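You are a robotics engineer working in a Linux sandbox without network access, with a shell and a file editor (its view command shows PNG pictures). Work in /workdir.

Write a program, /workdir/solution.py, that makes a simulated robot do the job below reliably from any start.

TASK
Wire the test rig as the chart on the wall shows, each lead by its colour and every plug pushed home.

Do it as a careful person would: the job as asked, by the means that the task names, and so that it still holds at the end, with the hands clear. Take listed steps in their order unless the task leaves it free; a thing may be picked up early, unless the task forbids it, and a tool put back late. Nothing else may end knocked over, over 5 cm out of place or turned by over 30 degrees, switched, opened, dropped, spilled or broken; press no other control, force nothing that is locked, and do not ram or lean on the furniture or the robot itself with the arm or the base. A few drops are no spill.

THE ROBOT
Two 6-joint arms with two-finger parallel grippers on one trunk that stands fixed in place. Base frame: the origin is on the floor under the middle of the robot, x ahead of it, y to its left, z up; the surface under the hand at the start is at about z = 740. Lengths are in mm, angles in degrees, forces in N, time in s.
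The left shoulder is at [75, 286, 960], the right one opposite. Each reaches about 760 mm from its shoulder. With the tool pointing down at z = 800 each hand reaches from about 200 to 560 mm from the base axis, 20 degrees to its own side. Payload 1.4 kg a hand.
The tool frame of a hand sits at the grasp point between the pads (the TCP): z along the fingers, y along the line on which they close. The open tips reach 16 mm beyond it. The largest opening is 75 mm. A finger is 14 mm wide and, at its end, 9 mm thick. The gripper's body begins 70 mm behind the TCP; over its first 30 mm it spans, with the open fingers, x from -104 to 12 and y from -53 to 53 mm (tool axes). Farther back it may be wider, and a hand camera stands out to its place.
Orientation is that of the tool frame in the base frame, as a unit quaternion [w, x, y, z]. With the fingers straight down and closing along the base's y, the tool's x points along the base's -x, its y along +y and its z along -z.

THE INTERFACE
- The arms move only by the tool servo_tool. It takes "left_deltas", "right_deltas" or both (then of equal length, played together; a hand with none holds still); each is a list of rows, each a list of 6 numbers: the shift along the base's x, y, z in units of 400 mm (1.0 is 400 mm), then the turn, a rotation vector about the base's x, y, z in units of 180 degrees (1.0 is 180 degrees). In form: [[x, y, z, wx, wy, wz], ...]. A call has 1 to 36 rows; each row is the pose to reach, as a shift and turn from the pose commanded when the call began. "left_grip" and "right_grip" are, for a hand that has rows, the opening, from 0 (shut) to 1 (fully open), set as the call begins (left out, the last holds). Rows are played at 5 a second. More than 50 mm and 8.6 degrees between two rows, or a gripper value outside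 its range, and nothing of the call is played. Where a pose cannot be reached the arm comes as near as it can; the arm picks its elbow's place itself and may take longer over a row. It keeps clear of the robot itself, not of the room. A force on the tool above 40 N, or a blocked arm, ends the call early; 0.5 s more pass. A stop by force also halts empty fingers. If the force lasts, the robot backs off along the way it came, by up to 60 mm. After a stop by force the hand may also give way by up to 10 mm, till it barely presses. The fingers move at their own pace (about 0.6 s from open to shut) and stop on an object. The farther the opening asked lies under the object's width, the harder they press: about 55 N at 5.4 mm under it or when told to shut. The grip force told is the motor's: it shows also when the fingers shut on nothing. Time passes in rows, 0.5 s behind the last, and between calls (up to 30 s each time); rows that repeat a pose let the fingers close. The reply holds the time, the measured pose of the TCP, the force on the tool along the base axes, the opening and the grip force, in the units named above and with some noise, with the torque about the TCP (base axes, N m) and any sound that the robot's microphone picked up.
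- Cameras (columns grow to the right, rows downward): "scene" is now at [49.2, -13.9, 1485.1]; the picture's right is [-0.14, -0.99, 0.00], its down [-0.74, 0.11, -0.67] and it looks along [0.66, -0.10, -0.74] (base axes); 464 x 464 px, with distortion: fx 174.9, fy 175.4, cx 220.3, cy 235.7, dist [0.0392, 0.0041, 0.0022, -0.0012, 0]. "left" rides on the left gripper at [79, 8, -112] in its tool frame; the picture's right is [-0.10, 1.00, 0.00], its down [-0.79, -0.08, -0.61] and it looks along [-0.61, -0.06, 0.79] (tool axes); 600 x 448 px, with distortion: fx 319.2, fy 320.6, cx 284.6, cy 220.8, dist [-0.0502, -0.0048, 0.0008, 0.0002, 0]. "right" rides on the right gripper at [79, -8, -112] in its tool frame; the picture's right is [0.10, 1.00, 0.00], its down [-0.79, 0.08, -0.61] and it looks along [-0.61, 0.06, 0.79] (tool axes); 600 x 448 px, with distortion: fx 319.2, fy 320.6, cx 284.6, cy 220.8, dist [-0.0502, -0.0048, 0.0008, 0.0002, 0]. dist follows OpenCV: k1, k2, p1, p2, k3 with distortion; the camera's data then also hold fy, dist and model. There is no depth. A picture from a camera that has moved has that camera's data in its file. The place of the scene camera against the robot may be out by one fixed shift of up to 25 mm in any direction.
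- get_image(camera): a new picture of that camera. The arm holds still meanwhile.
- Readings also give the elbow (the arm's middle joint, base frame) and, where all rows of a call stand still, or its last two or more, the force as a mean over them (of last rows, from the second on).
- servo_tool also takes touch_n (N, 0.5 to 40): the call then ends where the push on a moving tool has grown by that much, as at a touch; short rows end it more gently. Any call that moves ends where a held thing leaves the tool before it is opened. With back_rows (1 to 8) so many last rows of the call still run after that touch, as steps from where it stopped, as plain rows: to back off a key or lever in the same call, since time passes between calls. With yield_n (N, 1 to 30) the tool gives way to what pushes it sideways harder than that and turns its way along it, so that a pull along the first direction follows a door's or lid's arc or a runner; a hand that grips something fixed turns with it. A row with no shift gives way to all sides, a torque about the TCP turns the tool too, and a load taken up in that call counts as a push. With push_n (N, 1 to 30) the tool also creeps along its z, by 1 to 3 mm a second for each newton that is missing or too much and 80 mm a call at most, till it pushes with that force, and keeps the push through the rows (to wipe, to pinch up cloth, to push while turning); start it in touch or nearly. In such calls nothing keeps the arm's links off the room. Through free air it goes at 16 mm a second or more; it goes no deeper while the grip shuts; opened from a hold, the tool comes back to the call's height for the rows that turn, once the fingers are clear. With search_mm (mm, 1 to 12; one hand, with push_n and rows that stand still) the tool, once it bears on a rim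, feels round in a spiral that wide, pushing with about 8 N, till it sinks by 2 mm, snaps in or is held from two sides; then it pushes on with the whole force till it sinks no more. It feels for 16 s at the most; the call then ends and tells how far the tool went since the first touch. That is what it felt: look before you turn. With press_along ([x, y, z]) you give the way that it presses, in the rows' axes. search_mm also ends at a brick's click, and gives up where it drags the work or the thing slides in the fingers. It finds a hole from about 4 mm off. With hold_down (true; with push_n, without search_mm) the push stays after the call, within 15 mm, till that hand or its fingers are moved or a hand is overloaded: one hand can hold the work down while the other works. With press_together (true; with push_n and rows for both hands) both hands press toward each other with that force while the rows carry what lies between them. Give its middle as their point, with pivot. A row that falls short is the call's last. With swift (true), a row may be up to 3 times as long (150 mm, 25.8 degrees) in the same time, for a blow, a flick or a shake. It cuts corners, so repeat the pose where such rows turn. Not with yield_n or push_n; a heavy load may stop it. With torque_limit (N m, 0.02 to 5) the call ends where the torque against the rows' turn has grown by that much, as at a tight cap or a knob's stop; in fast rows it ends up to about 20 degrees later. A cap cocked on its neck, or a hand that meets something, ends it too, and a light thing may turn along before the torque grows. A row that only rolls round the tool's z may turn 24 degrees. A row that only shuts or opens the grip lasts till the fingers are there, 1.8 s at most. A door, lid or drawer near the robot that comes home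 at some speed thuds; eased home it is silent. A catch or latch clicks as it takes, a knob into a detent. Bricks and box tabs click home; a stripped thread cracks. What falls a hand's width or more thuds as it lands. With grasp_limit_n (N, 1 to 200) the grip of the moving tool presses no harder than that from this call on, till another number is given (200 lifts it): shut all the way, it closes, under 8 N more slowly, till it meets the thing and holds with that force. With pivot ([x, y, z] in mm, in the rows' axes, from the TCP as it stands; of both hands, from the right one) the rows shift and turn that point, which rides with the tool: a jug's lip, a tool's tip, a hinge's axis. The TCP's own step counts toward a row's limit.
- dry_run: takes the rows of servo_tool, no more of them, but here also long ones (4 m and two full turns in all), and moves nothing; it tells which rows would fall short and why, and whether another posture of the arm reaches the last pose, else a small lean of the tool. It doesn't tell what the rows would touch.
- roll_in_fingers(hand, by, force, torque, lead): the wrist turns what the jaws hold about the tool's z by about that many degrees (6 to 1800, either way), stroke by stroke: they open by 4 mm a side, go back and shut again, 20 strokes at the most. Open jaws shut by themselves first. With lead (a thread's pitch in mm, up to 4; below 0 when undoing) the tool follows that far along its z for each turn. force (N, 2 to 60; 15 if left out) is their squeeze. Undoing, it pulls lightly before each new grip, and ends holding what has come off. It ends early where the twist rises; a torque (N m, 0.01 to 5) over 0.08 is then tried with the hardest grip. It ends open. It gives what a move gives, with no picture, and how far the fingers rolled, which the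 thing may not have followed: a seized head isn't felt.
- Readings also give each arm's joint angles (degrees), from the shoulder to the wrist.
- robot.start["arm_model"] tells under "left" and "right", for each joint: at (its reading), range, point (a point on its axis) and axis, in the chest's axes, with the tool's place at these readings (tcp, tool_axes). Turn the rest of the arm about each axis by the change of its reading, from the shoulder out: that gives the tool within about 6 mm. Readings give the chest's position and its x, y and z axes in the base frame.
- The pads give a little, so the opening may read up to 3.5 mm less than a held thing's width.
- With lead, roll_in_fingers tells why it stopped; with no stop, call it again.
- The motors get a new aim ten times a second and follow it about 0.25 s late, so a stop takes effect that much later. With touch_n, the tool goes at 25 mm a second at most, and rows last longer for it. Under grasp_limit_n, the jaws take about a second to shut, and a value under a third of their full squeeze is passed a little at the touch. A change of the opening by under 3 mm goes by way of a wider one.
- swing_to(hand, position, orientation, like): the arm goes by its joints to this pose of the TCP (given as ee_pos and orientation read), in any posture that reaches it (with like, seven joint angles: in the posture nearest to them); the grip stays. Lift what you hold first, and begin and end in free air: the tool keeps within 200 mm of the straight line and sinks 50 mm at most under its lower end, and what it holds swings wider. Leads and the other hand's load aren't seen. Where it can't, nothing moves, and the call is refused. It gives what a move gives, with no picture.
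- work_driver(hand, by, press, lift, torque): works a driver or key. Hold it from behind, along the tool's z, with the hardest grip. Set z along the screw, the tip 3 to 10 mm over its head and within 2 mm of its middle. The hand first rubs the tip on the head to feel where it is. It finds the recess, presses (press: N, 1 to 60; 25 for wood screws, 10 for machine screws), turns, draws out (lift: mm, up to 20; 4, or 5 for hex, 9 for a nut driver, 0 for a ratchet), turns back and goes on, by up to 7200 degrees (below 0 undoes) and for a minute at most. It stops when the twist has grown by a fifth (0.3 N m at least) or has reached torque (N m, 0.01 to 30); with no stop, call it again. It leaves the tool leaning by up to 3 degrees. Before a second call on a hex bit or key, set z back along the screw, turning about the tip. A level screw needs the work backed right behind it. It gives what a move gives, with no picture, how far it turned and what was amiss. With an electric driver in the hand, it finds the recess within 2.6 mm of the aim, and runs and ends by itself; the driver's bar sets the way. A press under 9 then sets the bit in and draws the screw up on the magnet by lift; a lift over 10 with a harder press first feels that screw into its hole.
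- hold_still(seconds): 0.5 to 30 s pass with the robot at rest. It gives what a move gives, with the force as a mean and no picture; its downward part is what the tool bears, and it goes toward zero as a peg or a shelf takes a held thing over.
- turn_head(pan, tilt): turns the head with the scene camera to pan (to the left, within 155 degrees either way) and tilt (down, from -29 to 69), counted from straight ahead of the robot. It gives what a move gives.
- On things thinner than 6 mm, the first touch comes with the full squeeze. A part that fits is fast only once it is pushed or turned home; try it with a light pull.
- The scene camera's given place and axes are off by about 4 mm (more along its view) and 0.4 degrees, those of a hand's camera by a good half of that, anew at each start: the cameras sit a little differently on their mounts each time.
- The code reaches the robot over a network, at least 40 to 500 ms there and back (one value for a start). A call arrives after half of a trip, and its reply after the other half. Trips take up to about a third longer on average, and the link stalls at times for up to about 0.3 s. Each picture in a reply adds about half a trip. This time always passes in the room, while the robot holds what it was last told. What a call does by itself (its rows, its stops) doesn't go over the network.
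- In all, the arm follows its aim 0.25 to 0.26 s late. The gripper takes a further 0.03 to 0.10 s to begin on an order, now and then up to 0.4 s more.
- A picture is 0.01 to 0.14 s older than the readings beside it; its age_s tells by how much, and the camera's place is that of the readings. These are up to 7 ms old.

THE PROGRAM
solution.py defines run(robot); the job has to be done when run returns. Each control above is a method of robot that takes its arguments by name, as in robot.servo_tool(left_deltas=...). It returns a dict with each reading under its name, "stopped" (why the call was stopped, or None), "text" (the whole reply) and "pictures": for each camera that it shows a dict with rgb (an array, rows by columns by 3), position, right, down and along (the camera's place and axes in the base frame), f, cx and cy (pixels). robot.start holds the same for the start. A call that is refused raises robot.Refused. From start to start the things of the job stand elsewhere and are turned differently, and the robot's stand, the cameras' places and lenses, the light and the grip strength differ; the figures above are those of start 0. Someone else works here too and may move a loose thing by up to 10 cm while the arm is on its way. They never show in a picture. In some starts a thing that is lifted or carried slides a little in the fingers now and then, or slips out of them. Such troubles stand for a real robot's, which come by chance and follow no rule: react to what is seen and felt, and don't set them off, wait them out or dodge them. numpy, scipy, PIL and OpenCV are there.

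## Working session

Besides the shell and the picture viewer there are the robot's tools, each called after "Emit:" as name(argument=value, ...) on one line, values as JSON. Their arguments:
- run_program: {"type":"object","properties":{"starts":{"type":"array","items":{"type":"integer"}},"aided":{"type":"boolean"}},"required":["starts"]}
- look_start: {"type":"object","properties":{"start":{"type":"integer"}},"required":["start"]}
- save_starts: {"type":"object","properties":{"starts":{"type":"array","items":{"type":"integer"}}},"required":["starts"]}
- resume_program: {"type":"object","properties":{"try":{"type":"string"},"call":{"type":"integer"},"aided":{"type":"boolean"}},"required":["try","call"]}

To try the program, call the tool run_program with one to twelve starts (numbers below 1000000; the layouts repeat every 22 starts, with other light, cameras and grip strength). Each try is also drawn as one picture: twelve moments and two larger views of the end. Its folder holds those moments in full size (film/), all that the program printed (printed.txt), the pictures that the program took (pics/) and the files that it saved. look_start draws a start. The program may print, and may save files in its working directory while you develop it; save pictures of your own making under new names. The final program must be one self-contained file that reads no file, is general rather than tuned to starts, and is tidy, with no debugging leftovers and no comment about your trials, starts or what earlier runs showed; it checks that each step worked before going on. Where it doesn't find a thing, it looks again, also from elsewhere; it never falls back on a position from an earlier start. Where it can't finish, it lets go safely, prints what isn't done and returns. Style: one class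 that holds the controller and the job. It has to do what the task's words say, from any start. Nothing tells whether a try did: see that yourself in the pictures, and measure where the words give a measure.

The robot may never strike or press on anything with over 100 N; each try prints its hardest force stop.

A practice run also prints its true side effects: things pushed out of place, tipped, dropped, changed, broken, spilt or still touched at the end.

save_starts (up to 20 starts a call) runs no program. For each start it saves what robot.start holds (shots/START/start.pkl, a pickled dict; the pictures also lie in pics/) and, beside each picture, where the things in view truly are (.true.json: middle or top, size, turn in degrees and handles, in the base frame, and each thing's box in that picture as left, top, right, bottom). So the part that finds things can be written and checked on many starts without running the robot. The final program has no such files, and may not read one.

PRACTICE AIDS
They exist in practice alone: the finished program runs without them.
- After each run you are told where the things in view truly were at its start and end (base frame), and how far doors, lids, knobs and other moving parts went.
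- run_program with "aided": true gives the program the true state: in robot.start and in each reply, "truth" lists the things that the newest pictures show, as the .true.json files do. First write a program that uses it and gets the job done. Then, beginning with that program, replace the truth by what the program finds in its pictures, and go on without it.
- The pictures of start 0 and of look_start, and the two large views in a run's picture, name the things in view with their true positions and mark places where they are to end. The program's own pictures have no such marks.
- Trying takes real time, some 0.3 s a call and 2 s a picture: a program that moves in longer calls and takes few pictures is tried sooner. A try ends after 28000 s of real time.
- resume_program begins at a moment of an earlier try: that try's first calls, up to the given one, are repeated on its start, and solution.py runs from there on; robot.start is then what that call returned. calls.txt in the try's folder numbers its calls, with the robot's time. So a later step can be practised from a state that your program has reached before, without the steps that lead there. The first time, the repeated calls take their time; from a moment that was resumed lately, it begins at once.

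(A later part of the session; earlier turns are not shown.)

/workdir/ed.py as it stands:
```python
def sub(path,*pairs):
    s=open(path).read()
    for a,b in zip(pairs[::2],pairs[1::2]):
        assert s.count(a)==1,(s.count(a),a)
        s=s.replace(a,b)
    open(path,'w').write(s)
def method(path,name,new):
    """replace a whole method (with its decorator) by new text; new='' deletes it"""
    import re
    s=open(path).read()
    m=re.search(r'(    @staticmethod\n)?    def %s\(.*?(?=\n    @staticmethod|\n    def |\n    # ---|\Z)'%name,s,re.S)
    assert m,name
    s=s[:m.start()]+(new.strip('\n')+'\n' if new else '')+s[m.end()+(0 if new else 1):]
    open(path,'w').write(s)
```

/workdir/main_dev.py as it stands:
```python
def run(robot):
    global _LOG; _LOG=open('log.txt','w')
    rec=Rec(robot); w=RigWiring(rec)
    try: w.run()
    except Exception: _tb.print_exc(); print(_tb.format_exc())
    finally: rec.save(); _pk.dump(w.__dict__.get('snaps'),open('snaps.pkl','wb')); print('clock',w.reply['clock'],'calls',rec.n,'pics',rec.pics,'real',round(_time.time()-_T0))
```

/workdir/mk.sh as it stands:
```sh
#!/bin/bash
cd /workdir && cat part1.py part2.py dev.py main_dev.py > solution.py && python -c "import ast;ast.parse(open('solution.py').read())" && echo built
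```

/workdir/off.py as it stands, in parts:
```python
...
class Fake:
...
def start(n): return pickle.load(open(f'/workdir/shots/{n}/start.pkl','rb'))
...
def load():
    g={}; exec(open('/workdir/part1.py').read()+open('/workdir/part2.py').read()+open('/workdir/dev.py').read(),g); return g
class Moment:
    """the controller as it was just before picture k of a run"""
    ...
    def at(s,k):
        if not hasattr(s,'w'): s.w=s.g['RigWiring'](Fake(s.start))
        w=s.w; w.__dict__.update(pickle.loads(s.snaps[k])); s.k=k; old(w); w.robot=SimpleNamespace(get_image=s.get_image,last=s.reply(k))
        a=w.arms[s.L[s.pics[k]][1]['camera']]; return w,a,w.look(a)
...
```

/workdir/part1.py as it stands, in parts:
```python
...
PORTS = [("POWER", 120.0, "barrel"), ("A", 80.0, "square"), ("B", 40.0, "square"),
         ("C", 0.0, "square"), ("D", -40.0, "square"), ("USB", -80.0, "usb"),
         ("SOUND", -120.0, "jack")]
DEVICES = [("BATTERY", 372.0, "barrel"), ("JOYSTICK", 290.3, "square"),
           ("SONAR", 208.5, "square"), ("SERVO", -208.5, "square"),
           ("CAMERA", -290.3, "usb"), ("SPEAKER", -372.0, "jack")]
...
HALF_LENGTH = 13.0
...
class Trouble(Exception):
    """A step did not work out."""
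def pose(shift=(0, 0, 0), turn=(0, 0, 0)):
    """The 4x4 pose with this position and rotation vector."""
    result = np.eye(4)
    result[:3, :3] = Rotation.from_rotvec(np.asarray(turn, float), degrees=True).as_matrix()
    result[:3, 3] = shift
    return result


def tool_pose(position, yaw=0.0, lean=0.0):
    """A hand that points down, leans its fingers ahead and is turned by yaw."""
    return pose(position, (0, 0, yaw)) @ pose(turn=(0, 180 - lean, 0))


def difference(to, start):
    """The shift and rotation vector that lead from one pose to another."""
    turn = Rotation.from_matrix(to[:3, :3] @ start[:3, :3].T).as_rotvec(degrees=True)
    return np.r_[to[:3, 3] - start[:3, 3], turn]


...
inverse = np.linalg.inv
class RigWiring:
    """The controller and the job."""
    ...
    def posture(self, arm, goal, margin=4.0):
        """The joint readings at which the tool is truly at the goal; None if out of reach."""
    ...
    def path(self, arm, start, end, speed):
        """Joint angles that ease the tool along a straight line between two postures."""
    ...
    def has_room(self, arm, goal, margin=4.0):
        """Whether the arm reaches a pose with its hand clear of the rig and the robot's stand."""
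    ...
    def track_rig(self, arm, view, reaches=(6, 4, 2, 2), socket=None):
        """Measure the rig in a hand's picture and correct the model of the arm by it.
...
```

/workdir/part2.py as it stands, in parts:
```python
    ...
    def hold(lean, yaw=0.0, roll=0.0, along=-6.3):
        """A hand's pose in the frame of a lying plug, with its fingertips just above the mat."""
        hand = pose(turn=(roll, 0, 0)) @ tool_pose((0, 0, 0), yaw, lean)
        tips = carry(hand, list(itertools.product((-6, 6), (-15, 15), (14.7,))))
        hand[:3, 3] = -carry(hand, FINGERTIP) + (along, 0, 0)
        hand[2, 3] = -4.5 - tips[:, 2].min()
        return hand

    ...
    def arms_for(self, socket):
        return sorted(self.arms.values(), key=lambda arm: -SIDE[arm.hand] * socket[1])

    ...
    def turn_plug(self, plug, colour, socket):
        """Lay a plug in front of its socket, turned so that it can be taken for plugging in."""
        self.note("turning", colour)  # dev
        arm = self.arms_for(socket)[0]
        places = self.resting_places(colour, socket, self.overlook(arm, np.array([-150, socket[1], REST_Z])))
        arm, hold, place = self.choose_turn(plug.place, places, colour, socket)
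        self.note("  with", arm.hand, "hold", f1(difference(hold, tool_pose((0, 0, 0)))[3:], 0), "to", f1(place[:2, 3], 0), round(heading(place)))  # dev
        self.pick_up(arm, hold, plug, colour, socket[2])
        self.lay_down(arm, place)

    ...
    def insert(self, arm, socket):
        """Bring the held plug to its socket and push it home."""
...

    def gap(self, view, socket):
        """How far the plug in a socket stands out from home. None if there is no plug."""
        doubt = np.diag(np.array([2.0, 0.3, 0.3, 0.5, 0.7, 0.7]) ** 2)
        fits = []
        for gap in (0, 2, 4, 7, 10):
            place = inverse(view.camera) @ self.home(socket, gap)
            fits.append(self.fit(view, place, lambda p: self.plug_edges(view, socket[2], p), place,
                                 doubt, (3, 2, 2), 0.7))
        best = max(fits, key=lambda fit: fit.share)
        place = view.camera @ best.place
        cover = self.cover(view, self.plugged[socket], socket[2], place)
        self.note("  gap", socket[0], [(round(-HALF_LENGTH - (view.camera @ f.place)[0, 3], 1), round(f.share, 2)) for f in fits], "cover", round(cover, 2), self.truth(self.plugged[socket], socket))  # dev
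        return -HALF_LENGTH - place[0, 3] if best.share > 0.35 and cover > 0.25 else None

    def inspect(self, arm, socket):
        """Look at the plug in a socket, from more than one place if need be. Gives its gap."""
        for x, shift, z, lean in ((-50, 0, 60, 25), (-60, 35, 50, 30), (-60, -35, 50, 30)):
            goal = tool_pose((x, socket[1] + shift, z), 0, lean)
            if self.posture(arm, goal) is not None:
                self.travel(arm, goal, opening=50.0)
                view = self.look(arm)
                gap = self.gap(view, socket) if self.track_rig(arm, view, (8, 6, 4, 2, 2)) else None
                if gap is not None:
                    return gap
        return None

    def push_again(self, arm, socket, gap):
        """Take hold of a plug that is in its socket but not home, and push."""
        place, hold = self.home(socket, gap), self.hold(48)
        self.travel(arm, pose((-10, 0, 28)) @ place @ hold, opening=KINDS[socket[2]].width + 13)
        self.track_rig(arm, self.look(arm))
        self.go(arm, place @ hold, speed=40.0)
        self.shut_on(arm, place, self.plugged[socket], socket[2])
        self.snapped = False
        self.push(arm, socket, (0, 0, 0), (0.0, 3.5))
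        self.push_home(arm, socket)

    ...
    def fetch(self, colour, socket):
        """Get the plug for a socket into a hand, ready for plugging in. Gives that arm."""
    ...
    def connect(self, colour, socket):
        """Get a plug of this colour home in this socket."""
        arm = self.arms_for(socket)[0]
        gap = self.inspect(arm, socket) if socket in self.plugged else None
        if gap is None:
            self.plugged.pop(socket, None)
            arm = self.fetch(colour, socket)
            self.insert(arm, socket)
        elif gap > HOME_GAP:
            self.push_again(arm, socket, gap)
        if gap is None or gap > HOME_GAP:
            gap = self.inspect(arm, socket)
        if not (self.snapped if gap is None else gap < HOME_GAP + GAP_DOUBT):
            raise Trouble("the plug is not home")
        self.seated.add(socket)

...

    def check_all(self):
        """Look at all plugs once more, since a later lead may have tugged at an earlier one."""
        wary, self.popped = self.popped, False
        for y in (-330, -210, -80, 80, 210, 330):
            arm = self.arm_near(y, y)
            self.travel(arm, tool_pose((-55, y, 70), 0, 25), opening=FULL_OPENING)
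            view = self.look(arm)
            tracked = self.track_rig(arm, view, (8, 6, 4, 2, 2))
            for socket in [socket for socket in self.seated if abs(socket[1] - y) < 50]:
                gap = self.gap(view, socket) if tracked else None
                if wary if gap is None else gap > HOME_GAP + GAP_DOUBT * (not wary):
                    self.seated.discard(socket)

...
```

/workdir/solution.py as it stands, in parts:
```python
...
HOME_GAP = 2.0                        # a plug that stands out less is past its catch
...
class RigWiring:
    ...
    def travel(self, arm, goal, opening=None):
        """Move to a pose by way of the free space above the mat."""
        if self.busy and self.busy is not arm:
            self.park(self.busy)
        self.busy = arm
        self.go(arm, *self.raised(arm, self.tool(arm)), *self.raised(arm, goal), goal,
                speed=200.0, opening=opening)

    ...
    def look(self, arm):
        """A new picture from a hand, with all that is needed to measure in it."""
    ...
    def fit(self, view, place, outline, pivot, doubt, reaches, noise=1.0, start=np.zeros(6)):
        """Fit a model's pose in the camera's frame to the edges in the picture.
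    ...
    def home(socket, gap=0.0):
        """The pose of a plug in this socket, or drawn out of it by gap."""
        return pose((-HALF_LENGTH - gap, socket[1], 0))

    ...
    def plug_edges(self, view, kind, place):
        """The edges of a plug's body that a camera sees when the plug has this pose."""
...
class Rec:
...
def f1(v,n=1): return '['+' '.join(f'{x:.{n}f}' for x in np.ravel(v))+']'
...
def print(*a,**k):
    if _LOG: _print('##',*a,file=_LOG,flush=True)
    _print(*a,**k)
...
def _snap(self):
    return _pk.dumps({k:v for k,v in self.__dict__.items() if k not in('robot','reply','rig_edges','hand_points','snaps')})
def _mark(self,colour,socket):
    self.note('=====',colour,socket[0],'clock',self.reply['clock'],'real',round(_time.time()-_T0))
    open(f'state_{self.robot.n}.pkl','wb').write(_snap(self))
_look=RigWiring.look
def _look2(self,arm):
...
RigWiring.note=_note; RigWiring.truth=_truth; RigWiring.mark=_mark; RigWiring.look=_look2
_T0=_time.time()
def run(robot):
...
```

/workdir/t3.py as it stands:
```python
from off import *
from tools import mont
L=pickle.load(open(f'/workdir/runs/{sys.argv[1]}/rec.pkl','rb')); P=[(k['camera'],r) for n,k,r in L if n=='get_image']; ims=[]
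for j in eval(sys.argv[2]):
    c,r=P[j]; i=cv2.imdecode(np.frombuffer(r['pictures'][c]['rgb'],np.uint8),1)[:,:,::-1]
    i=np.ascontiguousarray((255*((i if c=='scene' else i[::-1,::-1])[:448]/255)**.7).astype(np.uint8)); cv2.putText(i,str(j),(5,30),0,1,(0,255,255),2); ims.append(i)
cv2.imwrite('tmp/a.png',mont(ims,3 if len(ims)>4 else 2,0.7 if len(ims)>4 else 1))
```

View /workdir/tmp/a.png

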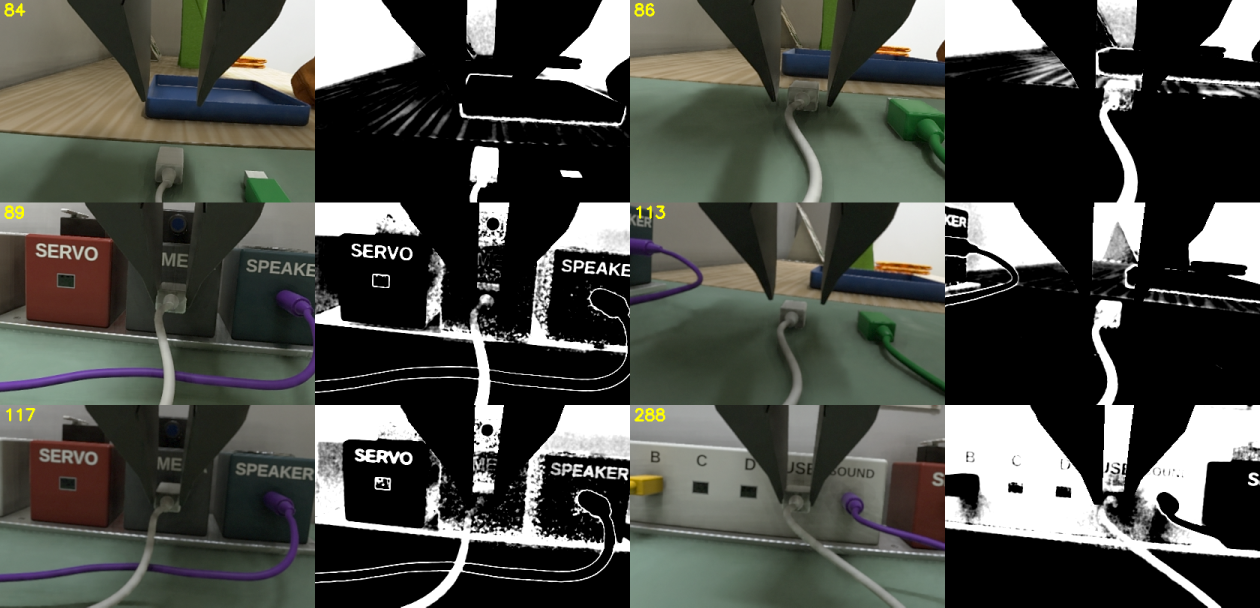

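```bash
cd /workdir; cat > t28.py <<'EOF'
# gap fits on the inspection pictures of a run
from off import *
import re
g=load(); globals().update(g)
for run in sys.argv[1:]:
    M=Moment(run,g); import os
    f=f'runs/{run}/log.txt' if os.path.exists(f'runs/{run}/log.txt') else f'runs/{run}/printed.txt'
    out=[]
    for l in open(f):
        m=re.match(r' *\d+/ *(\d+) +gap (\w+) .*?(T\[(\d+).*)?$',l)
        if not m: continue
        k=int(m[1]); s,=[s for s in PORTS+DEVICES if s[0]==m[2]]
        w,a,v=M.at(k); w.note=lambda *a:None; w.track_rig(a,v,(8,6,4,2,2)); r=w.gap(v,s)
        out.append(f"{k}{s[0][:3]} {r if r is None else round(r,1)} s{w.last_gap[0]:.2f} c{w.last_gap[1]:.2f} T{m[4]}")
    print(run,' | '.join(out))
EOF
python - <<'EOF'
from ed import *
sub('part2.py','''        return -HALF_LENGTH - place[0, 3] if best.share''','''        self.last_gap = best.share, cover, place  # dev
        return -HALF_LENGTH - place[0, 3] if best.share''')
EOF
python t28.py 020_start1 020_start4 020_start0; python t3.py 020_start1 "[102,103,104,20]"
```

```text
020_start1 20SON 0.6 s0.72 c1.00 T495 | 27A 0.0 s0.93 c0.98 T495 | 37JOY 1.9 s0.74 c1.00 T495 | 44B 1.4 s0.83 c0.99 T495 | 51BAT 2.4 s0.73 c1.00 T489 | 53BAT -1.1 s0.54 c1.00 T493 | 68POW 0.2 s0.60 c0.99 T494 | 75SPE 2.1 s0.94 c1.00 TNone | 82SOU 1.8 s0.72 c0.98 TNone | 102CAM None s0.34 c0.06 T483 | 103CAM None s0.36 c0.02 T483 | 104CAM None s0.23 c0.65 T483 | 121SER 0.4 s0.79 c0.97 T495 | 130D 0.2 s0.92 c0.99 T495 | 215USB 0.1 s0.70 c0.59 T494 | 216SPE 2.1 s0.91 c1.00 TNone | 217SER 0.6 s0.82 c0.99 T495 | 218SOU 2.2 s0.71 c0.98 TNone | 218USB 7.3 s0.65 c0.62 T494 | 218D 0.4 s0.89 c0.94 T495 | 219B 1.4 s0.80 c0.97 T495 | 219POW 0.5 s0.65 c0.99 T494 | 219A 0.6 s0.93 c0.98 T495 | 220SON 0.8 s0.70 c1.00 T495 | 221BAT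 2.0 s0.86 c1.00 T493 | 221JOY 1.6 s0.94 c1.00 T495 | 222BAT 2.3 s0.87 c1.00 T493 | 224BAT 1.9 s0.85 c1.00 T493 | 225SPE 2.0 s0.90 c1.00 TNone | 226SOU 2.0 s0.73 c0.99 TNone
020_start4 20SON 1.1 s0.66 c0.91 T495 | 27A 0.8 s0.88 c0.94 T495 | 34JOY 0.7 s0.71 c0.99 T495 | 43B -0.0 s0.77 c0.96 T496 | 64POW None s0.22 c0.00 T476 | 65POW None s0.14 c0.01 T476 | 66POW None s0.19 c0.00 T476 | 77SPE 0.6 s0.96 c1.00 TNone | 100SOU 0.5 s0.63 c0.97 TNone | 146SER 5.0 s0.70 c0.95 T491 | 148SER 1.5 s0.78 c0.95 T495 | 171BAT 2.3 s0.79 c1.00 T491 | 173BAT 0.1 s0.80 c1.00 T493 | 236POW 1.4 s0.63 c0.99 T494 | 251CAM 2.9 s0.64 c0.98 T493 | 253CAM 1.7 s0.69 c0.98 T494 | 291USB 1.6 s0.68 c0.75 T493 | 308CAM 1.6 s0.76 c1.00 T494 | 308SPE 1.7 s0.92 c1.00 TNone | 309SER 1.6 s0.72 c0.98 T495 | 310SOU 0.8 s0.73 c0.98 TNone | 310USB 1.8 s0.87 c0.93 T493 | 311A 2.0 s0.67 c0.96 T495 | 311B 0.2 s0.71 c0.97 T496 | 311POW 1.3 s0.66 c0.98 T494 | 312SON 1.7 s0.74 c1.00 T495 | 313JOY 0.7 s0.78 c1.00 T495 | 313BAT 0.6 s0.80 c1.00 T493
020_start0 20SON -0.1 s0.66 c0.93 T545 | 27A 1.8 s0.91 c0.96 T545 | 68B -0.7 s0.86 c0.98 T545 | 109SPE 0.8 s0.92 c1.00 TNone | 119SOU 6.4 s0.58 c0.97 TNone | 121SOU -0.8 s0.71 c0.97 TNone | 158SER -0.3 s0.76 c0.96 T545 | 195JOY 1.0 s0.79 c0.99 T545 | 226POW 2.0 s0.61 c0.99 T544 | 333D -0.6 s0.89 c0.98 T545 | 375SPE 1.2 s0.92 c1.00 TNone | 376SER 0.1 s0.75 c0.97 T545 | 377D -0.4 s0.84 c0.93 T545 | 377SOU 1.1 s0.63 c0.97 TNone | 378POW 3.3 s0.63 c0.97 T542 | 378B -0.1 s0.87 c0.97 T545 | 378A 1.2 s0.94 c0.97 T545 | 379SON 0.3 s0.73 c0.91 T545 | 380JOY 1.1 s0.94 c0.99 T545 | 381POW 1.9 s0.53 c0.97 T542 | 383POW 1.9 s0.52 c0.97 T544
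```

View /workdir/tmp/a.png

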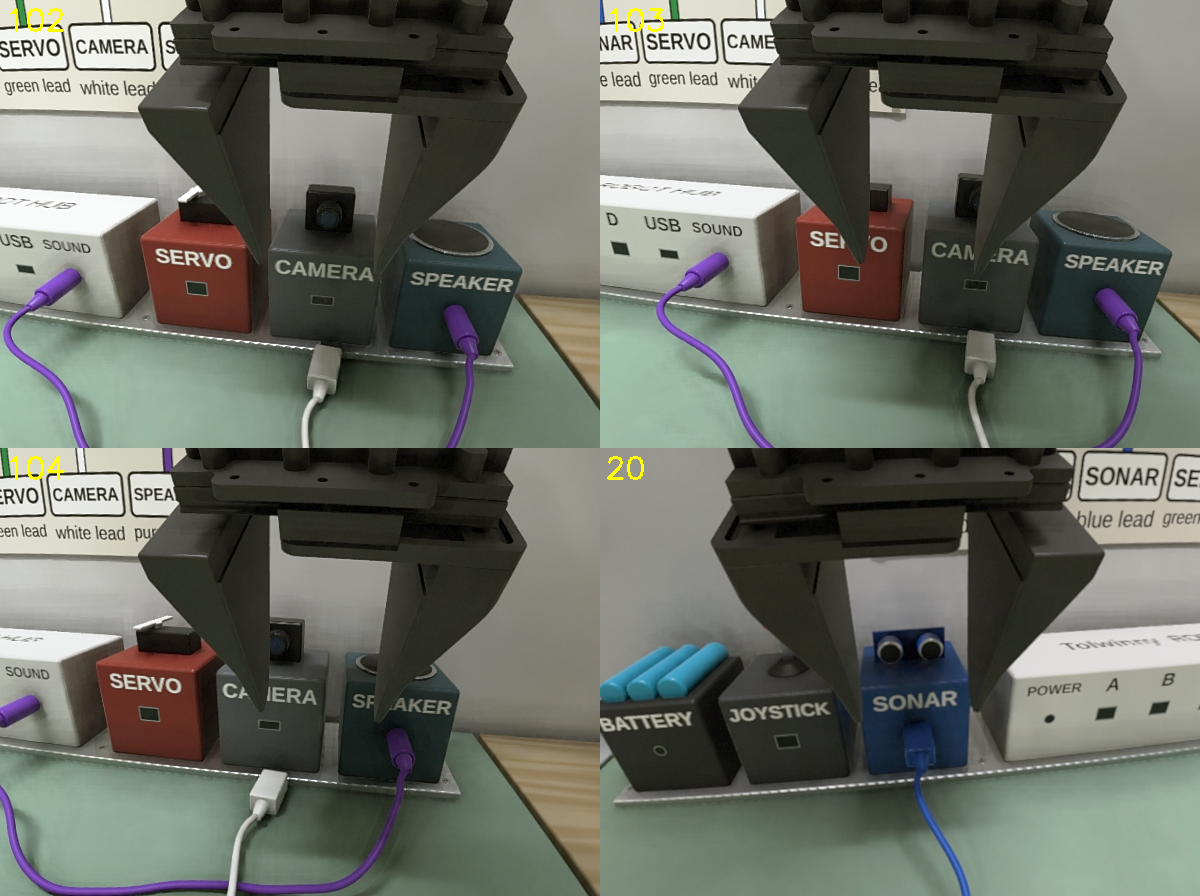

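```bash
cd /workdir; cat > t29.py <<'EOF'
# history of plugs that are up in the sockets, and the sounds
import pickle,sys,numpy as np
L=pickle.load(open(f'runs/{sys.argv[1]}/rec.pkl','rb')); col=sys.argv[2]; y=float(sys.argv[3]); last=None; pic=-1
for i,(n,k,r) in enumerate(L):
    pic+=n=='get_image'
    T=[t for t in r.get('truth',[]) if t['name']==col+' plug' and abs(t['centre'][1]-y)<25 and t['centre'][2]>770]
    s=(tuple(T[0]['centre']),T[0]['yaw'],T[0]['tilt']) if T else last
    if (s!=last or r.get('heard')) and i>=int(sys.argv[4]): print(i,pic,n[:5],s,r.get('heard',''),end=' | ')
    last=s
EOF
grep -n "gap POWER" runs/020_start0/printed.txt | cut -c1-220; python t29.py 020_start0 red 20 640; grep -E "^ *(6[3-5][0-9])/" runs/020_start0/printed.txt | cut -c1-150
```

```text
536: 729/226   gap POWER [(1.3, 0.47), (1.9, 0.57), (4.2, 0.38), (5.0, 0.32), (9.6, 0.4)] cover 0.99 T[544 20 781] -89.0 92
774:1105/378   gap POWER [(2.3, 0.57), (2.9, 0.6), (3.3, 0.64), (4.4, 0.52), (9.3, 0.45)] cover 0.97 T[542 21 782] -92.0 89
780:1111/381   gap POWER [(1.9, 0.51), (2.4, 0.52), (3.6, 0.5), (4.2, 0.46), (10.1, 0.43)] cover 0.97 T[542 21 782] -92.0 89
784:1121/383   gap POWER [(-0.2, 0.53), (1.3, 0.51), (1.7, 0.53), (6.0, 0.45), (9.9, 0.38)] cover 0.99 T[544 20 782] -91.0 89
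650 194 servo None snap | 718 223 servo ((503.0, 23.0, 783.0), -91.0, 92)  | 720 224 servo ((523.0, 16.0, 782.0), -92.0, 91)  | 722 225 servo ((533.0, 17.0, 781.0), -92.0, 92)  | 723 225 servo ((535.0, 20.0, 781.0), -89.0, 92)  | 724 225 servo ((539.0, 20.0, 781.0), -89.0, 92)  | 725 225 servo ((544.0, 20.0, 781.0), -89.0, 92) snap | 991 332 servo ((544.0, 20.0, 781.0), -89.0, 92) snap | 1011 338 servo ((544.0, 21.0, 782.0), -93.0, 89)  | 1015 340 servo ((543.0, 23.0, 784.0), -98.0, 85)  | 1017 341 servo ((371.0, 8.0, 924.0), -91.0, 92)  | 1019 342 servo ((283.0, 6.0, 902.0), -89.0, 77)  | 1020 343 get_i ((282.0, 6.0, 902.0), -89.0, 77)  | 1021 343 servo ((542.0, 21.0, 783.0), -92.0, 88) thud | 1032 347 servo ((542.0, 21.0, 783.0), -92.0, 89)  | 1038 350 servo ((542.0, 21.0, 782.0), -92.0, 89)  | 1116 382 servo ((543.0, 21.0, 782.0), -92.0, 89)  | 1117 382 servo ((544.0, 20.0, 782.0), -91.0, 89)  |  630/192   push [3.0 1.9 -0.2] [1.8 0.4 0.8] T[534 190 781] -90.0 100
 631/192   push [10.0 1.9 0.0] [2.4 0.8 -1.0] T[535 190 779] -90.0 100
 632/192   push [8.0 0.0 0.0] [3.2 -2.6 -0.6] T[536 190 779] -90.0 97
 635/193   rig 0.71 93 [-0.2 1.0 -0.7 0.0 0.1 0.2]
 635/193   held 0.75 [0.1 -0.0 -0.5 -0.0 -0.7 0.0]
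 635/193   before [-3.5 -4.5 5.3]
 636/193   touch [0.8 -3.7 0.6] T[532 187 780] -90.0 96
 637/193   push [3.0 1.8 -0.3] [2.2 0.3 2.2] T[534 190 782] -90.0 97
 638/193   push [3.0 1.7 -1.4] [2.0 0.5 1.9] T[534 191 782] -90.0 97
 639/193   push [3.0 1.4 -2.3] [2.2 0.4 2.3] T[534 191 782] -90.0 97
 640/193   push [3.0 1.2 -3.5] [-0.2 4.9 -2.3] T[532 195 777] -89.0 96
 641/193   push [3.0 -1.2 -2.3] [0.5 -5.2 0.2] T[533 189 779] -90.0 96
 642/193   push [10.0 0.0 0.0] [2.4 0.0 0.8] T[535 190 780] -90.0 95
 643/193   push [8.0 0.0 0.0] [2.7 -3.1 1.4] T[535 190 780] -90.0 95
 646/194   rig 0.72 93 [-0.1 0.3 -0.1 0.1 0.0 0.0]
 646/194   held 0.79 [-0.1 -0.0 -0.9 -0.0 1.4 0.0]
 646/194   before [-4.5 -3.2 3.3]
 647/194   touch [2.4 -1.0 0.1] T[534 190 780] -90.0 94
 648/194   push [3.0 1.3 -0.1] [2.9 0.3 0.1] T[535 191 780] -90.0 94
 649/194   push [10.0 1.3 0.0] [8.2 0.3 -0.4] T[540 190 780] -90.0 94
 650/194   push [22.0 0.0 0.0] [13.9 -3.5 3.3] T[545 190 782] -90.0 90
 654/195   gap JOYSTICK [(1.0, 0.8), (1.2, 0.65), (1.2, 0.67), (8.2, 0.59), (10.0, 0.39)] cover 0.99 T[545 190 782] -90.0 90
 654/195 ===== red BATTERY clock 1046.9 real 1448
 656/196 seen red [-223 404] [('[-223 404]', 93, 1.09)]
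 656/196 taking red left [-4 -45 -9]
 658/197   hover [-227.1 408.1 -36.6] 92 1.06 0.81
```

```bash
cd /workdir; cat > t30.py <<'EOF'
from off import *
globals().update(load())
rigs={0:(557,-100,1),3:(511,-165,2),5:(498,-168,-3),9:(560,-56,0),10:(457,-30,-1),20:(447,-58,-5),21:(578,-56,0),8:(521,-179,0),7:(580,-180,3)}
for n,(x,y,yaw) in rigs.items():
    w=RigWiring(Fake(start(n))); w.state[:4]=difference(inverse(pose((x,y,782.5),(0,0,yaw))),np.eye(4))[[0,1,2,5]]
    out=[]
    for s in sorted(PORTS+DEVICES,key=lambda s:-s[1]):
        a=w.arms_for(s)[0]; t=''
        for yw in (-80,80):
            G=tool_pose((-48,s[1]+12*np.sign(yw),60),yw,0)
            t+='o' if w.has_room(a,G,6) else 'x' if w.posture(a,G) is None else 'h'
        out.append(s[0][:3]+':'+t)
    print(n,' '.join(out))
EOF
python t30.py
```

```text
0 BAT:oo JOY:oo SON:ho POW:xo A:xx B:xx C:xx D:oo USB:oo SOU:oo SER:oo CAM:oo SPE:ho
3 BAT:oo JOY:oo SON:oo POW:xx A:xx B:xx C:xx D:oo USB:oo SOU:oo SER:oo CAM:oo SPE:ho
5 BAT:oo JOY:oo SON:oo POW:xh A:xx B:xx C:xx D:oo USB:oo SOU:oo SER:oo CAM:oo SPE:oo
9 BAT:oo JOY:oo SON:oo POW:xo A:xo B:xx C:xx D:ox USB:oo SOU:oo SER:oo CAM:oo SPE:oo
10 BAT:oo JOY:oo SON:oo POW:oo A:oo B:oh C:xx D:oo USB:oo SOU:oo SER:oo CAM:oo SPE:oo
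20 BAT:oo JOY:oo SON:oo POW:oo A:oo B:oo C:xx D:oo USB:oo SOU:oo SER:oo CAM:oo SPE:oo
21 BAT:oo JOY:oo SON:xo POW:xo A:xx B:xx C:xx D:ox USB:ox SOU:oo SER:oo CAM:oo SPE:oo
8 BAT:oo JOY:oo SON:xo POW:xx A:xx B:xx C:xx D:oo USB:oo SOU:oo SER:oo CAM:oo SPE:xo
7 BAT:oo JOY:xo SON:xo POW:xx A:xx B:xx C:xx D:oo USB:oo SOU:oo SER:oo CAM:xo SPE:xx
```

```bash
cd /workdir; cat > /tmp/e1.py <<'EOF'
import sys; sys.path.insert(0,'/workdir')
from ed import *
method('part2.py','gap','''
    def gap(self, view, socket):
        """How far the plug in a socket stands out from home. None if no plug is made out."""
        doubt = np.diag(np.array([2.0, 0.5, 0.5, 1.0, 1.5, 1.5]) ** 2)
        fits = []
        for gap in (0, 2, 4, 7, 10):
            place = inverse(view.camera) @ self.home(socket, gap)
            fits.append(self.fit(view, place, lambda p: self.plug_edges(view, socket[2], p), place,
                                 doubt, (3, 2, 2), 0.7))
        best = max(fits, key=lambda fit: fit.share)
        place = view.camera @ best.place
        cover = self.cover(view, self.plugged[socket], socket[2], place)
        self.note("  gap", socket[0], [(round(float(-HALF_LENGTH - (view.camera @ f.place)[0, 3]), 1), round(float(f.share), 2)) for f in fits], "cover", round(cover, 2), "rig", round(view.rig.share, 2), self.truth(self.plugged[socket], socket))  # dev
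        self.last_gap = best.share, cover, place  # dev
        return -HALF_LENGTH - place[0, 3] if best.share > 0.4 and cover > 0.25 else None

    def side_views(self, arm, socket):
        """Poses from which the hand's camera looks along the rig's face at a socket, best first."""
        for yaw, lean, side in itertools.product((80, 65, 50, 25), (0, 15, 28), (1, -1)):
            goal = tool_pose((-48, socket[1] + 12 * side, 60), yaw * side, lean)
            if self.has_room(arm, goal, 6.0):
                yield goal
''')
method('part2.py','inspect','''
    def inspect(self, arm, socket):
        """Look at the plug in a socket, from more than one place if need be. Gives its gap."""
        for goal in itertools.islice(self.side_views(arm, socket), 3):
            self.travel(arm, goal, opening=0.0)
            view = self.look(arm)
            gap = self.gap(view, socket) if self.track_rig(arm, view, (8, 6, 4, 2, 2)) else None
            self.note("  inspect", socket[0], f1(difference(goal, tool_pose((0, 0, 0)))[3:], 0), round(view.rig.share, 2), round(view.rig.matched), f1(view.rig.change))  # dev
            if gap is not None:
                return gap
        return None
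''')
method('part2.py','check_all','''
    def check_all(self):
        """Look at all plugs once more, since a later lead may have tugged at an earlier one."""
        wary, self.popped = self.popped, False
        for socket in sorted(self.seated, key=lambda socket: socket[1]):
            gap = self.inspect(self.arms_for(socket)[0], socket)
            if wary if gap is None else gap > HOME_GAP:
                self.seated.discard(socket)
''')
sub('t30.py','''        a=w.arms_for(s)[0]; t=''
        for yw in (-80,80):
            G=tool_pose((-48,s[1]+12*np.sign(yw),60),yw,0)
            t+='o' if w.has_room(a,G,6) else 'x' if w.posture(a,G) is None else 'h'
''','''        a=w.arms_for(s)[0]; G=next(w.side_views(a,s),None); t='-' if G is None else f"{np.degrees(np.arctan2(-G[0,1],G[1,1])):.0f}/{np.degrees(np.arccos(-G[2,2])):.0f}"
''')
sub('main_dev.py',"    rec=Rec(robot);","    globals()['MOST_TRIES']=4\n    rec=Rec(robot);")
EOF
python /tmp/e1.py; python t30.py; ./mk.sh; python -m pyflakes solution.py 2>/dev/null | head
```

```text
0 BAT:80/0 JOY:80/0 SON:80/0 POW:80/0 A:-80/28 B:-65/28 C:- D:80/0 USB:80/0 SOU:80/0 SER:80/0 CAM:80/0 SPE:80/0
3 BAT:80/0 JOY:80/0 SON:80/0 POW:-80/15 A:-80/28 B:-65/28 C:- D:80/0 USB:80/0 SOU:80/0 SER:80/0 CAM:80/0 SPE:80/0
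5 BAT:80/0 JOY:80/0 SON:80/0 POW:-80/15 A:-80/28 B:-65/28 C:- D:80/0 USB:80/0 SOU:80/0 SER:80/0 CAM:80/0 SPE:80/0
9 BAT:80/0 JOY:80/0 SON:80/0 POW:80/0 A:80/0 B:-80/28 C:-65/28 D:-80/0 USB:80/0 SOU:80/0 SER:80/0 CAM:80/0 SPE:80/0
10 BAT:80/0 JOY:80/0 SON:80/0 POW:80/0 A:80/0 B:-80/0 C:-80/15 D:80/0 USB:80/0 SOU:80/0 SER:80/0 CAM:80/0 SPE:80/0
20 BAT:80/0 JOY:80/0 SON:80/0 POW:80/0 A:80/0 B:80/0 C:-80/15 D:80/0 USB:80/0 SOU:80/0 SER:80/0 CAM:80/0 SPE:80/0
21 BAT:80/0 JOY:80/0 SON:80/0 POW:80/0 A:-80/28 B:-80/28 C:- D:-80/0 USB:-80/0 SOU:80/0 SER:80/0 CAM:80/0 SPE:80/0
8 BAT:80/0 JOY:80/0 SON:80/0 POW:-80/28 A:-80/28 B:- C:- D:80/0 USB:80/0 SOU:80/0 SER:80/0 CAM:80/0 SPE:80/0
7 BAT:80/0 JOY:80/0 SON:80/0 POW:- A:- B:- C:- D:80/0 USB:80/0 SOU:80/0 SER:80/0 CAM:80/0 SPE:-80/28
built
```

```bash
cd /workdir; cat > /tmp/e1.py <<'EOF'
import sys; sys.path.insert(0,'/workdir')
from ed import *
method('part2.py','side_views','''
    def side_views(self, socket):
        """Arms and poses for looking along the rig's face at a socket, best first."""
        for yaw, arm in itertools.product((80, 65, 45, 20), self.arms_for(socket)):
            for lean, side in itertools.product((0, 15, 28), (1, -1)):
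                goal = tool_pose((-48, socket[1] + 12 * side, 60), yaw * side, lean)
                if self.has_room(arm, goal, 6.0):
                    yield arm, goal
''')
sub('part2.py','def inspect(self, arm, socket)','def inspect(self, socket)','for goal in itertools.islice(self.side_views(arm, socket), 3)','for arm, goal in itertools.islice(self.side_views(socket), 3)',
'self.inspect(self.arms_for(socket)[0], socket)','self.inspect(socket)',
'''        arm = self.arms_for(socket)[0]
        gap = self.inspect(arm, socket) if''','''        gap = self.inspect(socket) if''',
'''            arm = self.fetch(colour, socket)
            self.insert(arm, socket)
''','''            self.insert(self.fetch(colour, socket), socket)
''','self.push_again(arm, socket, gap)','self.push_again(socket, gap)','gap = self.inspect(arm, socket)','gap = self.inspect(socket)',
'def push_again(self, arm, socket, gap)','def push_again(self, socket, gap)',
'''        place, hold = self.home(socket, gap), self.hold(48)
''','''        place, hold = self.home(socket, gap), self.hold(48)
        arm = max(self.arms_for(socket), key=lambda arm: self.posture(arm, place @ hold) is not None)
''')
sub('t30.py',"a=w.arms_for(s)[0]; G=next(w.side_views(a,s),None); t='-' if G is None else f\"","a,G=next(w.side_views(s)); t=a.hand[0]+f\"")
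EOF
python /tmp/e1.py; python t30.py; ./mk.sh
```

```text
0 BAT:l80/0 JOY:l80/0 SON:l80/0 POW:l80/0 A:l-80/28 B:r-80/0 C:r-80/0 D:r80/0 USB:r80/0 SOU:r80/0 SER:r80/0 CAM:r80/0 SPE:r80/0
3 BAT:l80/0 JOY:l80/0 SON:l80/0 POW:l-80/15 A:l-80/28 B:r80/0 C:r80/0 D:r80/0 USB:r80/0 SOU:r80/0 SER:r80/0 CAM:r80/0 SPE:r80/0
5 BAT:l80/0 JOY:l80/0 SON:l80/0 POW:l-80/15 A:l-80/28 B:r80/0 C:r80/0 D:r80/0 USB:r80/0 SOU:r80/0 SER:r80/0 CAM:r80/0 SPE:r80/0
9 BAT:l80/0 JOY:l80/0 SON:l80/0 POW:l80/0 A:l80/0 B:l-80/28 C:r-80/0 D:r-80/0 USB:r80/0 SOU:r80/0 SER:r80/0 CAM:r80/0 SPE:r80/0
10 BAT:l80/0 JOY:l80/0 SON:l80/0 POW:l80/0 A:l80/0 B:l-80/0 C:l-80/15 D:r80/0 USB:r80/0 SOU:r80/0 SER:r80/0 CAM:r80/0 SPE:r80/0
20 BAT:l80/0 JOY:l80/0 SON:l80/0 POW:l80/0 A:l80/0 B:l80/0 C:l-80/15 D:r80/0 USB:r80/0 SOU:r80/0 SER:r80/0 CAM:r80/0 SPE:r80/0
21 BAT:l80/0 JOY:l80/0 SON:l80/0 POW:l80/0 A:l-80/28 B:l-80/28 C:r-80/0 D:r-80/0 USB:r-80/0 SOU:r80/0 SER:r80/0 CAM:r80/0 SPE:r80/0
8 BAT:l80/0 JOY:l80/0 SON:l80/0 POW:l-80/28 A:l-80/28 B:r80/0 C:r80/0 D:r80/0 USB:r80/0 SOU:r80/0 SER:r80/0 CAM:r80/0 SPE:r80/0
7 BAT:l80/0 JOY:l80/0 SON:l80/0 POW:r-80/0 A:r-80/0 B:r-80/0 C:r80/0 D:r80/0 USB:r80/0 SOU:r80/0 SER:r80/0 CAM:r80/0 SPE:r-80/28
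built
```

```bash
cd /workdir; python - <<'EOF'
from ed import *
sub('dev.py',"""    open(f'state_{self.robot.n}.pkl','wb').write(_snap(self))
""","""    global _MARKS; _MARKS-=1
    if _MARKS<0: raise Trouble('dev limit')
""","_T0=_time.time()","_T0=_time.time(); _MARKS=100")
EOF
sed -i 's/_MARKS=100/_MARKS=6/' dev.py; ./mk.sh
```

```text
built
```

Emit:
run_program(starts=[1,4], aided=true)

```text
start 1: the program ran to its end; ended at 456 s after 204 calls; force stops 0; side effects: none; picture: runs/022_start1/film.png
truly, at the start (base frame, mm): red lead middle [233.0, 205.0, 743.0]; red plug middle [233.0, 380.0, 746.0], turned 0.0 degrees; red plug middle [233.0, 30.0, 746.0], turned -180.0 degrees; yellow lead middle [335.0, 202.0, 743.0]; yellow plug middle [316.0, 377.0, 746.0], turned 6.0 degrees; yellow plug middle [355.0, 26.0, 746.0], turned -174.0 degrees; blue lead middle [426.0, 195.0, 743.0]; blue plug middle [452.0, 370.0, 746.0], turned -8.0 degrees; blue plug middle [401.0, 21.0, 746.0], turned 172.0 degrees; green lead middle [293.0, -207.0, 743.0]; green plug middle [298.0, -31.0, 746.0], turned -2.0 degrees; green plug middle [288.0, -384.0, 746.0], turned 178.0 degrees; white lead middle [352.0, -243.0, 743.0]; white plug middle [364.0, -69.0, 746.0], turned -4.0 degrees; white plug middle [340.0, -417.0, 746.0], turned 176.0 degrees; purple lead middle [439.0, -228.0, 743.0]
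truly, at the end (base frame, mm): red lead middle [425.0, 245.0, 771.0]; red plug middle [494.0, 372.0, 782.0], turned -90.0 degrees; red plug middle [494.0, 120.0, 783.0], turned -91.0 degrees; yellow lead middle [432.0, 160.0, 772.0]; yellow plug middle [495.0, 290.0, 782.0], turned -89.0 degrees; yellow plug middle [494.0, 40.0, 782.0], turned -90.0 degrees; blue lead middle [405.0, 146.0, 761.0]; blue plug middle [495.0, 208.0, 782.0], turned -90.0 degrees; blue plug middle [495.0, 80.0, 782.0], turned -90.0 degrees; green lead middle [293.0, -207.0, 743.0]; green plug middle [298.0, -31.0, 746.0], turned -2.0 degrees; green plug middle [288.0, -384.0, 746.0], turned 178.0 degrees; white lead middle [352.0, -243.0, 743.0]; white plug middle [364.0, -69.0, 746.0], turned -4.0 degrees; white plug middle [340.0, -417.0, 746.0], turned 176.0 degrees; purple lead middle [439.0, -228.0, 743.0]
Stopped: dev limit
Not done: the green plug is not home in SERVO
Not done: the green plug is not home in D
Not done: the purple plug is not home in SPEAKER
Not done: the purple plug is not home in SOUND
Not done: the white plug is not home in CAMERA
Not done: the white plug is not home in USB
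clock 456.1 calls 204 pics 69 real 573

start 4: the program ran to its end; ended at 540 s after 273 calls; force stops 0; side effects: none; picture: runs/022_start4/film.png
truly, at the start (base frame, mm): red lead middle [295.0, 68.0, 743.0]; red plug middle [267.0, 241.0, 746.0], turned 9.0 degrees; red plug middle [323.0, -104.0, 746.0], turned -171.0 degrees; yellow lead middle [357.0, 83.0, 743.0]; yellow plug middle [354.0, 260.0, 746.0], turned 1.0 degrees; yellow plug middle [360.0, -93.0, 746.0], turned -179.0 degrees; blue lead middle [414.0, 93.0, 743.0]; blue plug middle [425.0, 269.0, 746.0], turned -4.0 degrees; blue plug middle [403.0, -83.0, 746.0], turned 176.0 degrees; green lead middle [277.0, -340.0, 743.0]; green plug middle [248.0, -166.0, 746.0], turned 9.0 degrees; green plug middle [306.0, -514.0, 746.0], turned -171.0 degrees; white lead middle [352.0, -343.0, 743.0]; white plug middle [343.0, -169.0, 746.0], turned 3.0 degrees; white plug middle [361.0, -517.0, 746.0], turned -177.0 degrees; purple lead middle [445.0, -332.0, 743.0]
truly, at the end (base frame, mm): red lead middle [380.0, 113.0, 754.0]; red plug middle [493.0, 222.0, 782.0], turned -88.0 degrees; red plug middle [327.0, -51.0, 747.0], turned 171.0 degrees; yellow lead middle [426.0, 16.0, 772.0]; yellow plug middle [495.0, 140.0, 782.0], turned -90.0 degrees; yellow plug middle [495.0, -109.0, 783.0], turned -92.0 degrees; blue lead middle [406.0, -1.0, 762.0]; blue plug middle [495.0, 58.0, 782.0], turned -90.0 degrees; blue plug middle [495.0, -70.0, 782.0], turned -90.0 degrees; green lead middle [277.0, -340.0, 743.0]; green plug middle [248.0, -166.0, 746.0], turned 9.0 degrees; green plug middle [306.0, -514.0, 746.0], turned -171.0 degrees; white lead middle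 [352.0, -343.0, 743.0]; white plug middle [343.0, -169.0, 746.0], turned 3.0 degrees; white plug middle [361.0, -517.0, 746.0], turned -177.0 degrees; purple lead middle [445.0, -332.0, 743.0]
yellow plug for JOYSTICK: the yellow plug did not go into JOYSTICK
Stopped: dev limit
Not done: the red plug is not home in POWER
Not done: the green plug is not home in SERVO
Not done: the green plug is not home in D
Not done: the purple plug is not home in SPEAKER
Not done: the purple plug is not home in SOUND
Not done: the white plug is not home in CAMERA
Not done: the white plug is not home in USB
clock 539.5 calls 273 pics 88 real 704
```

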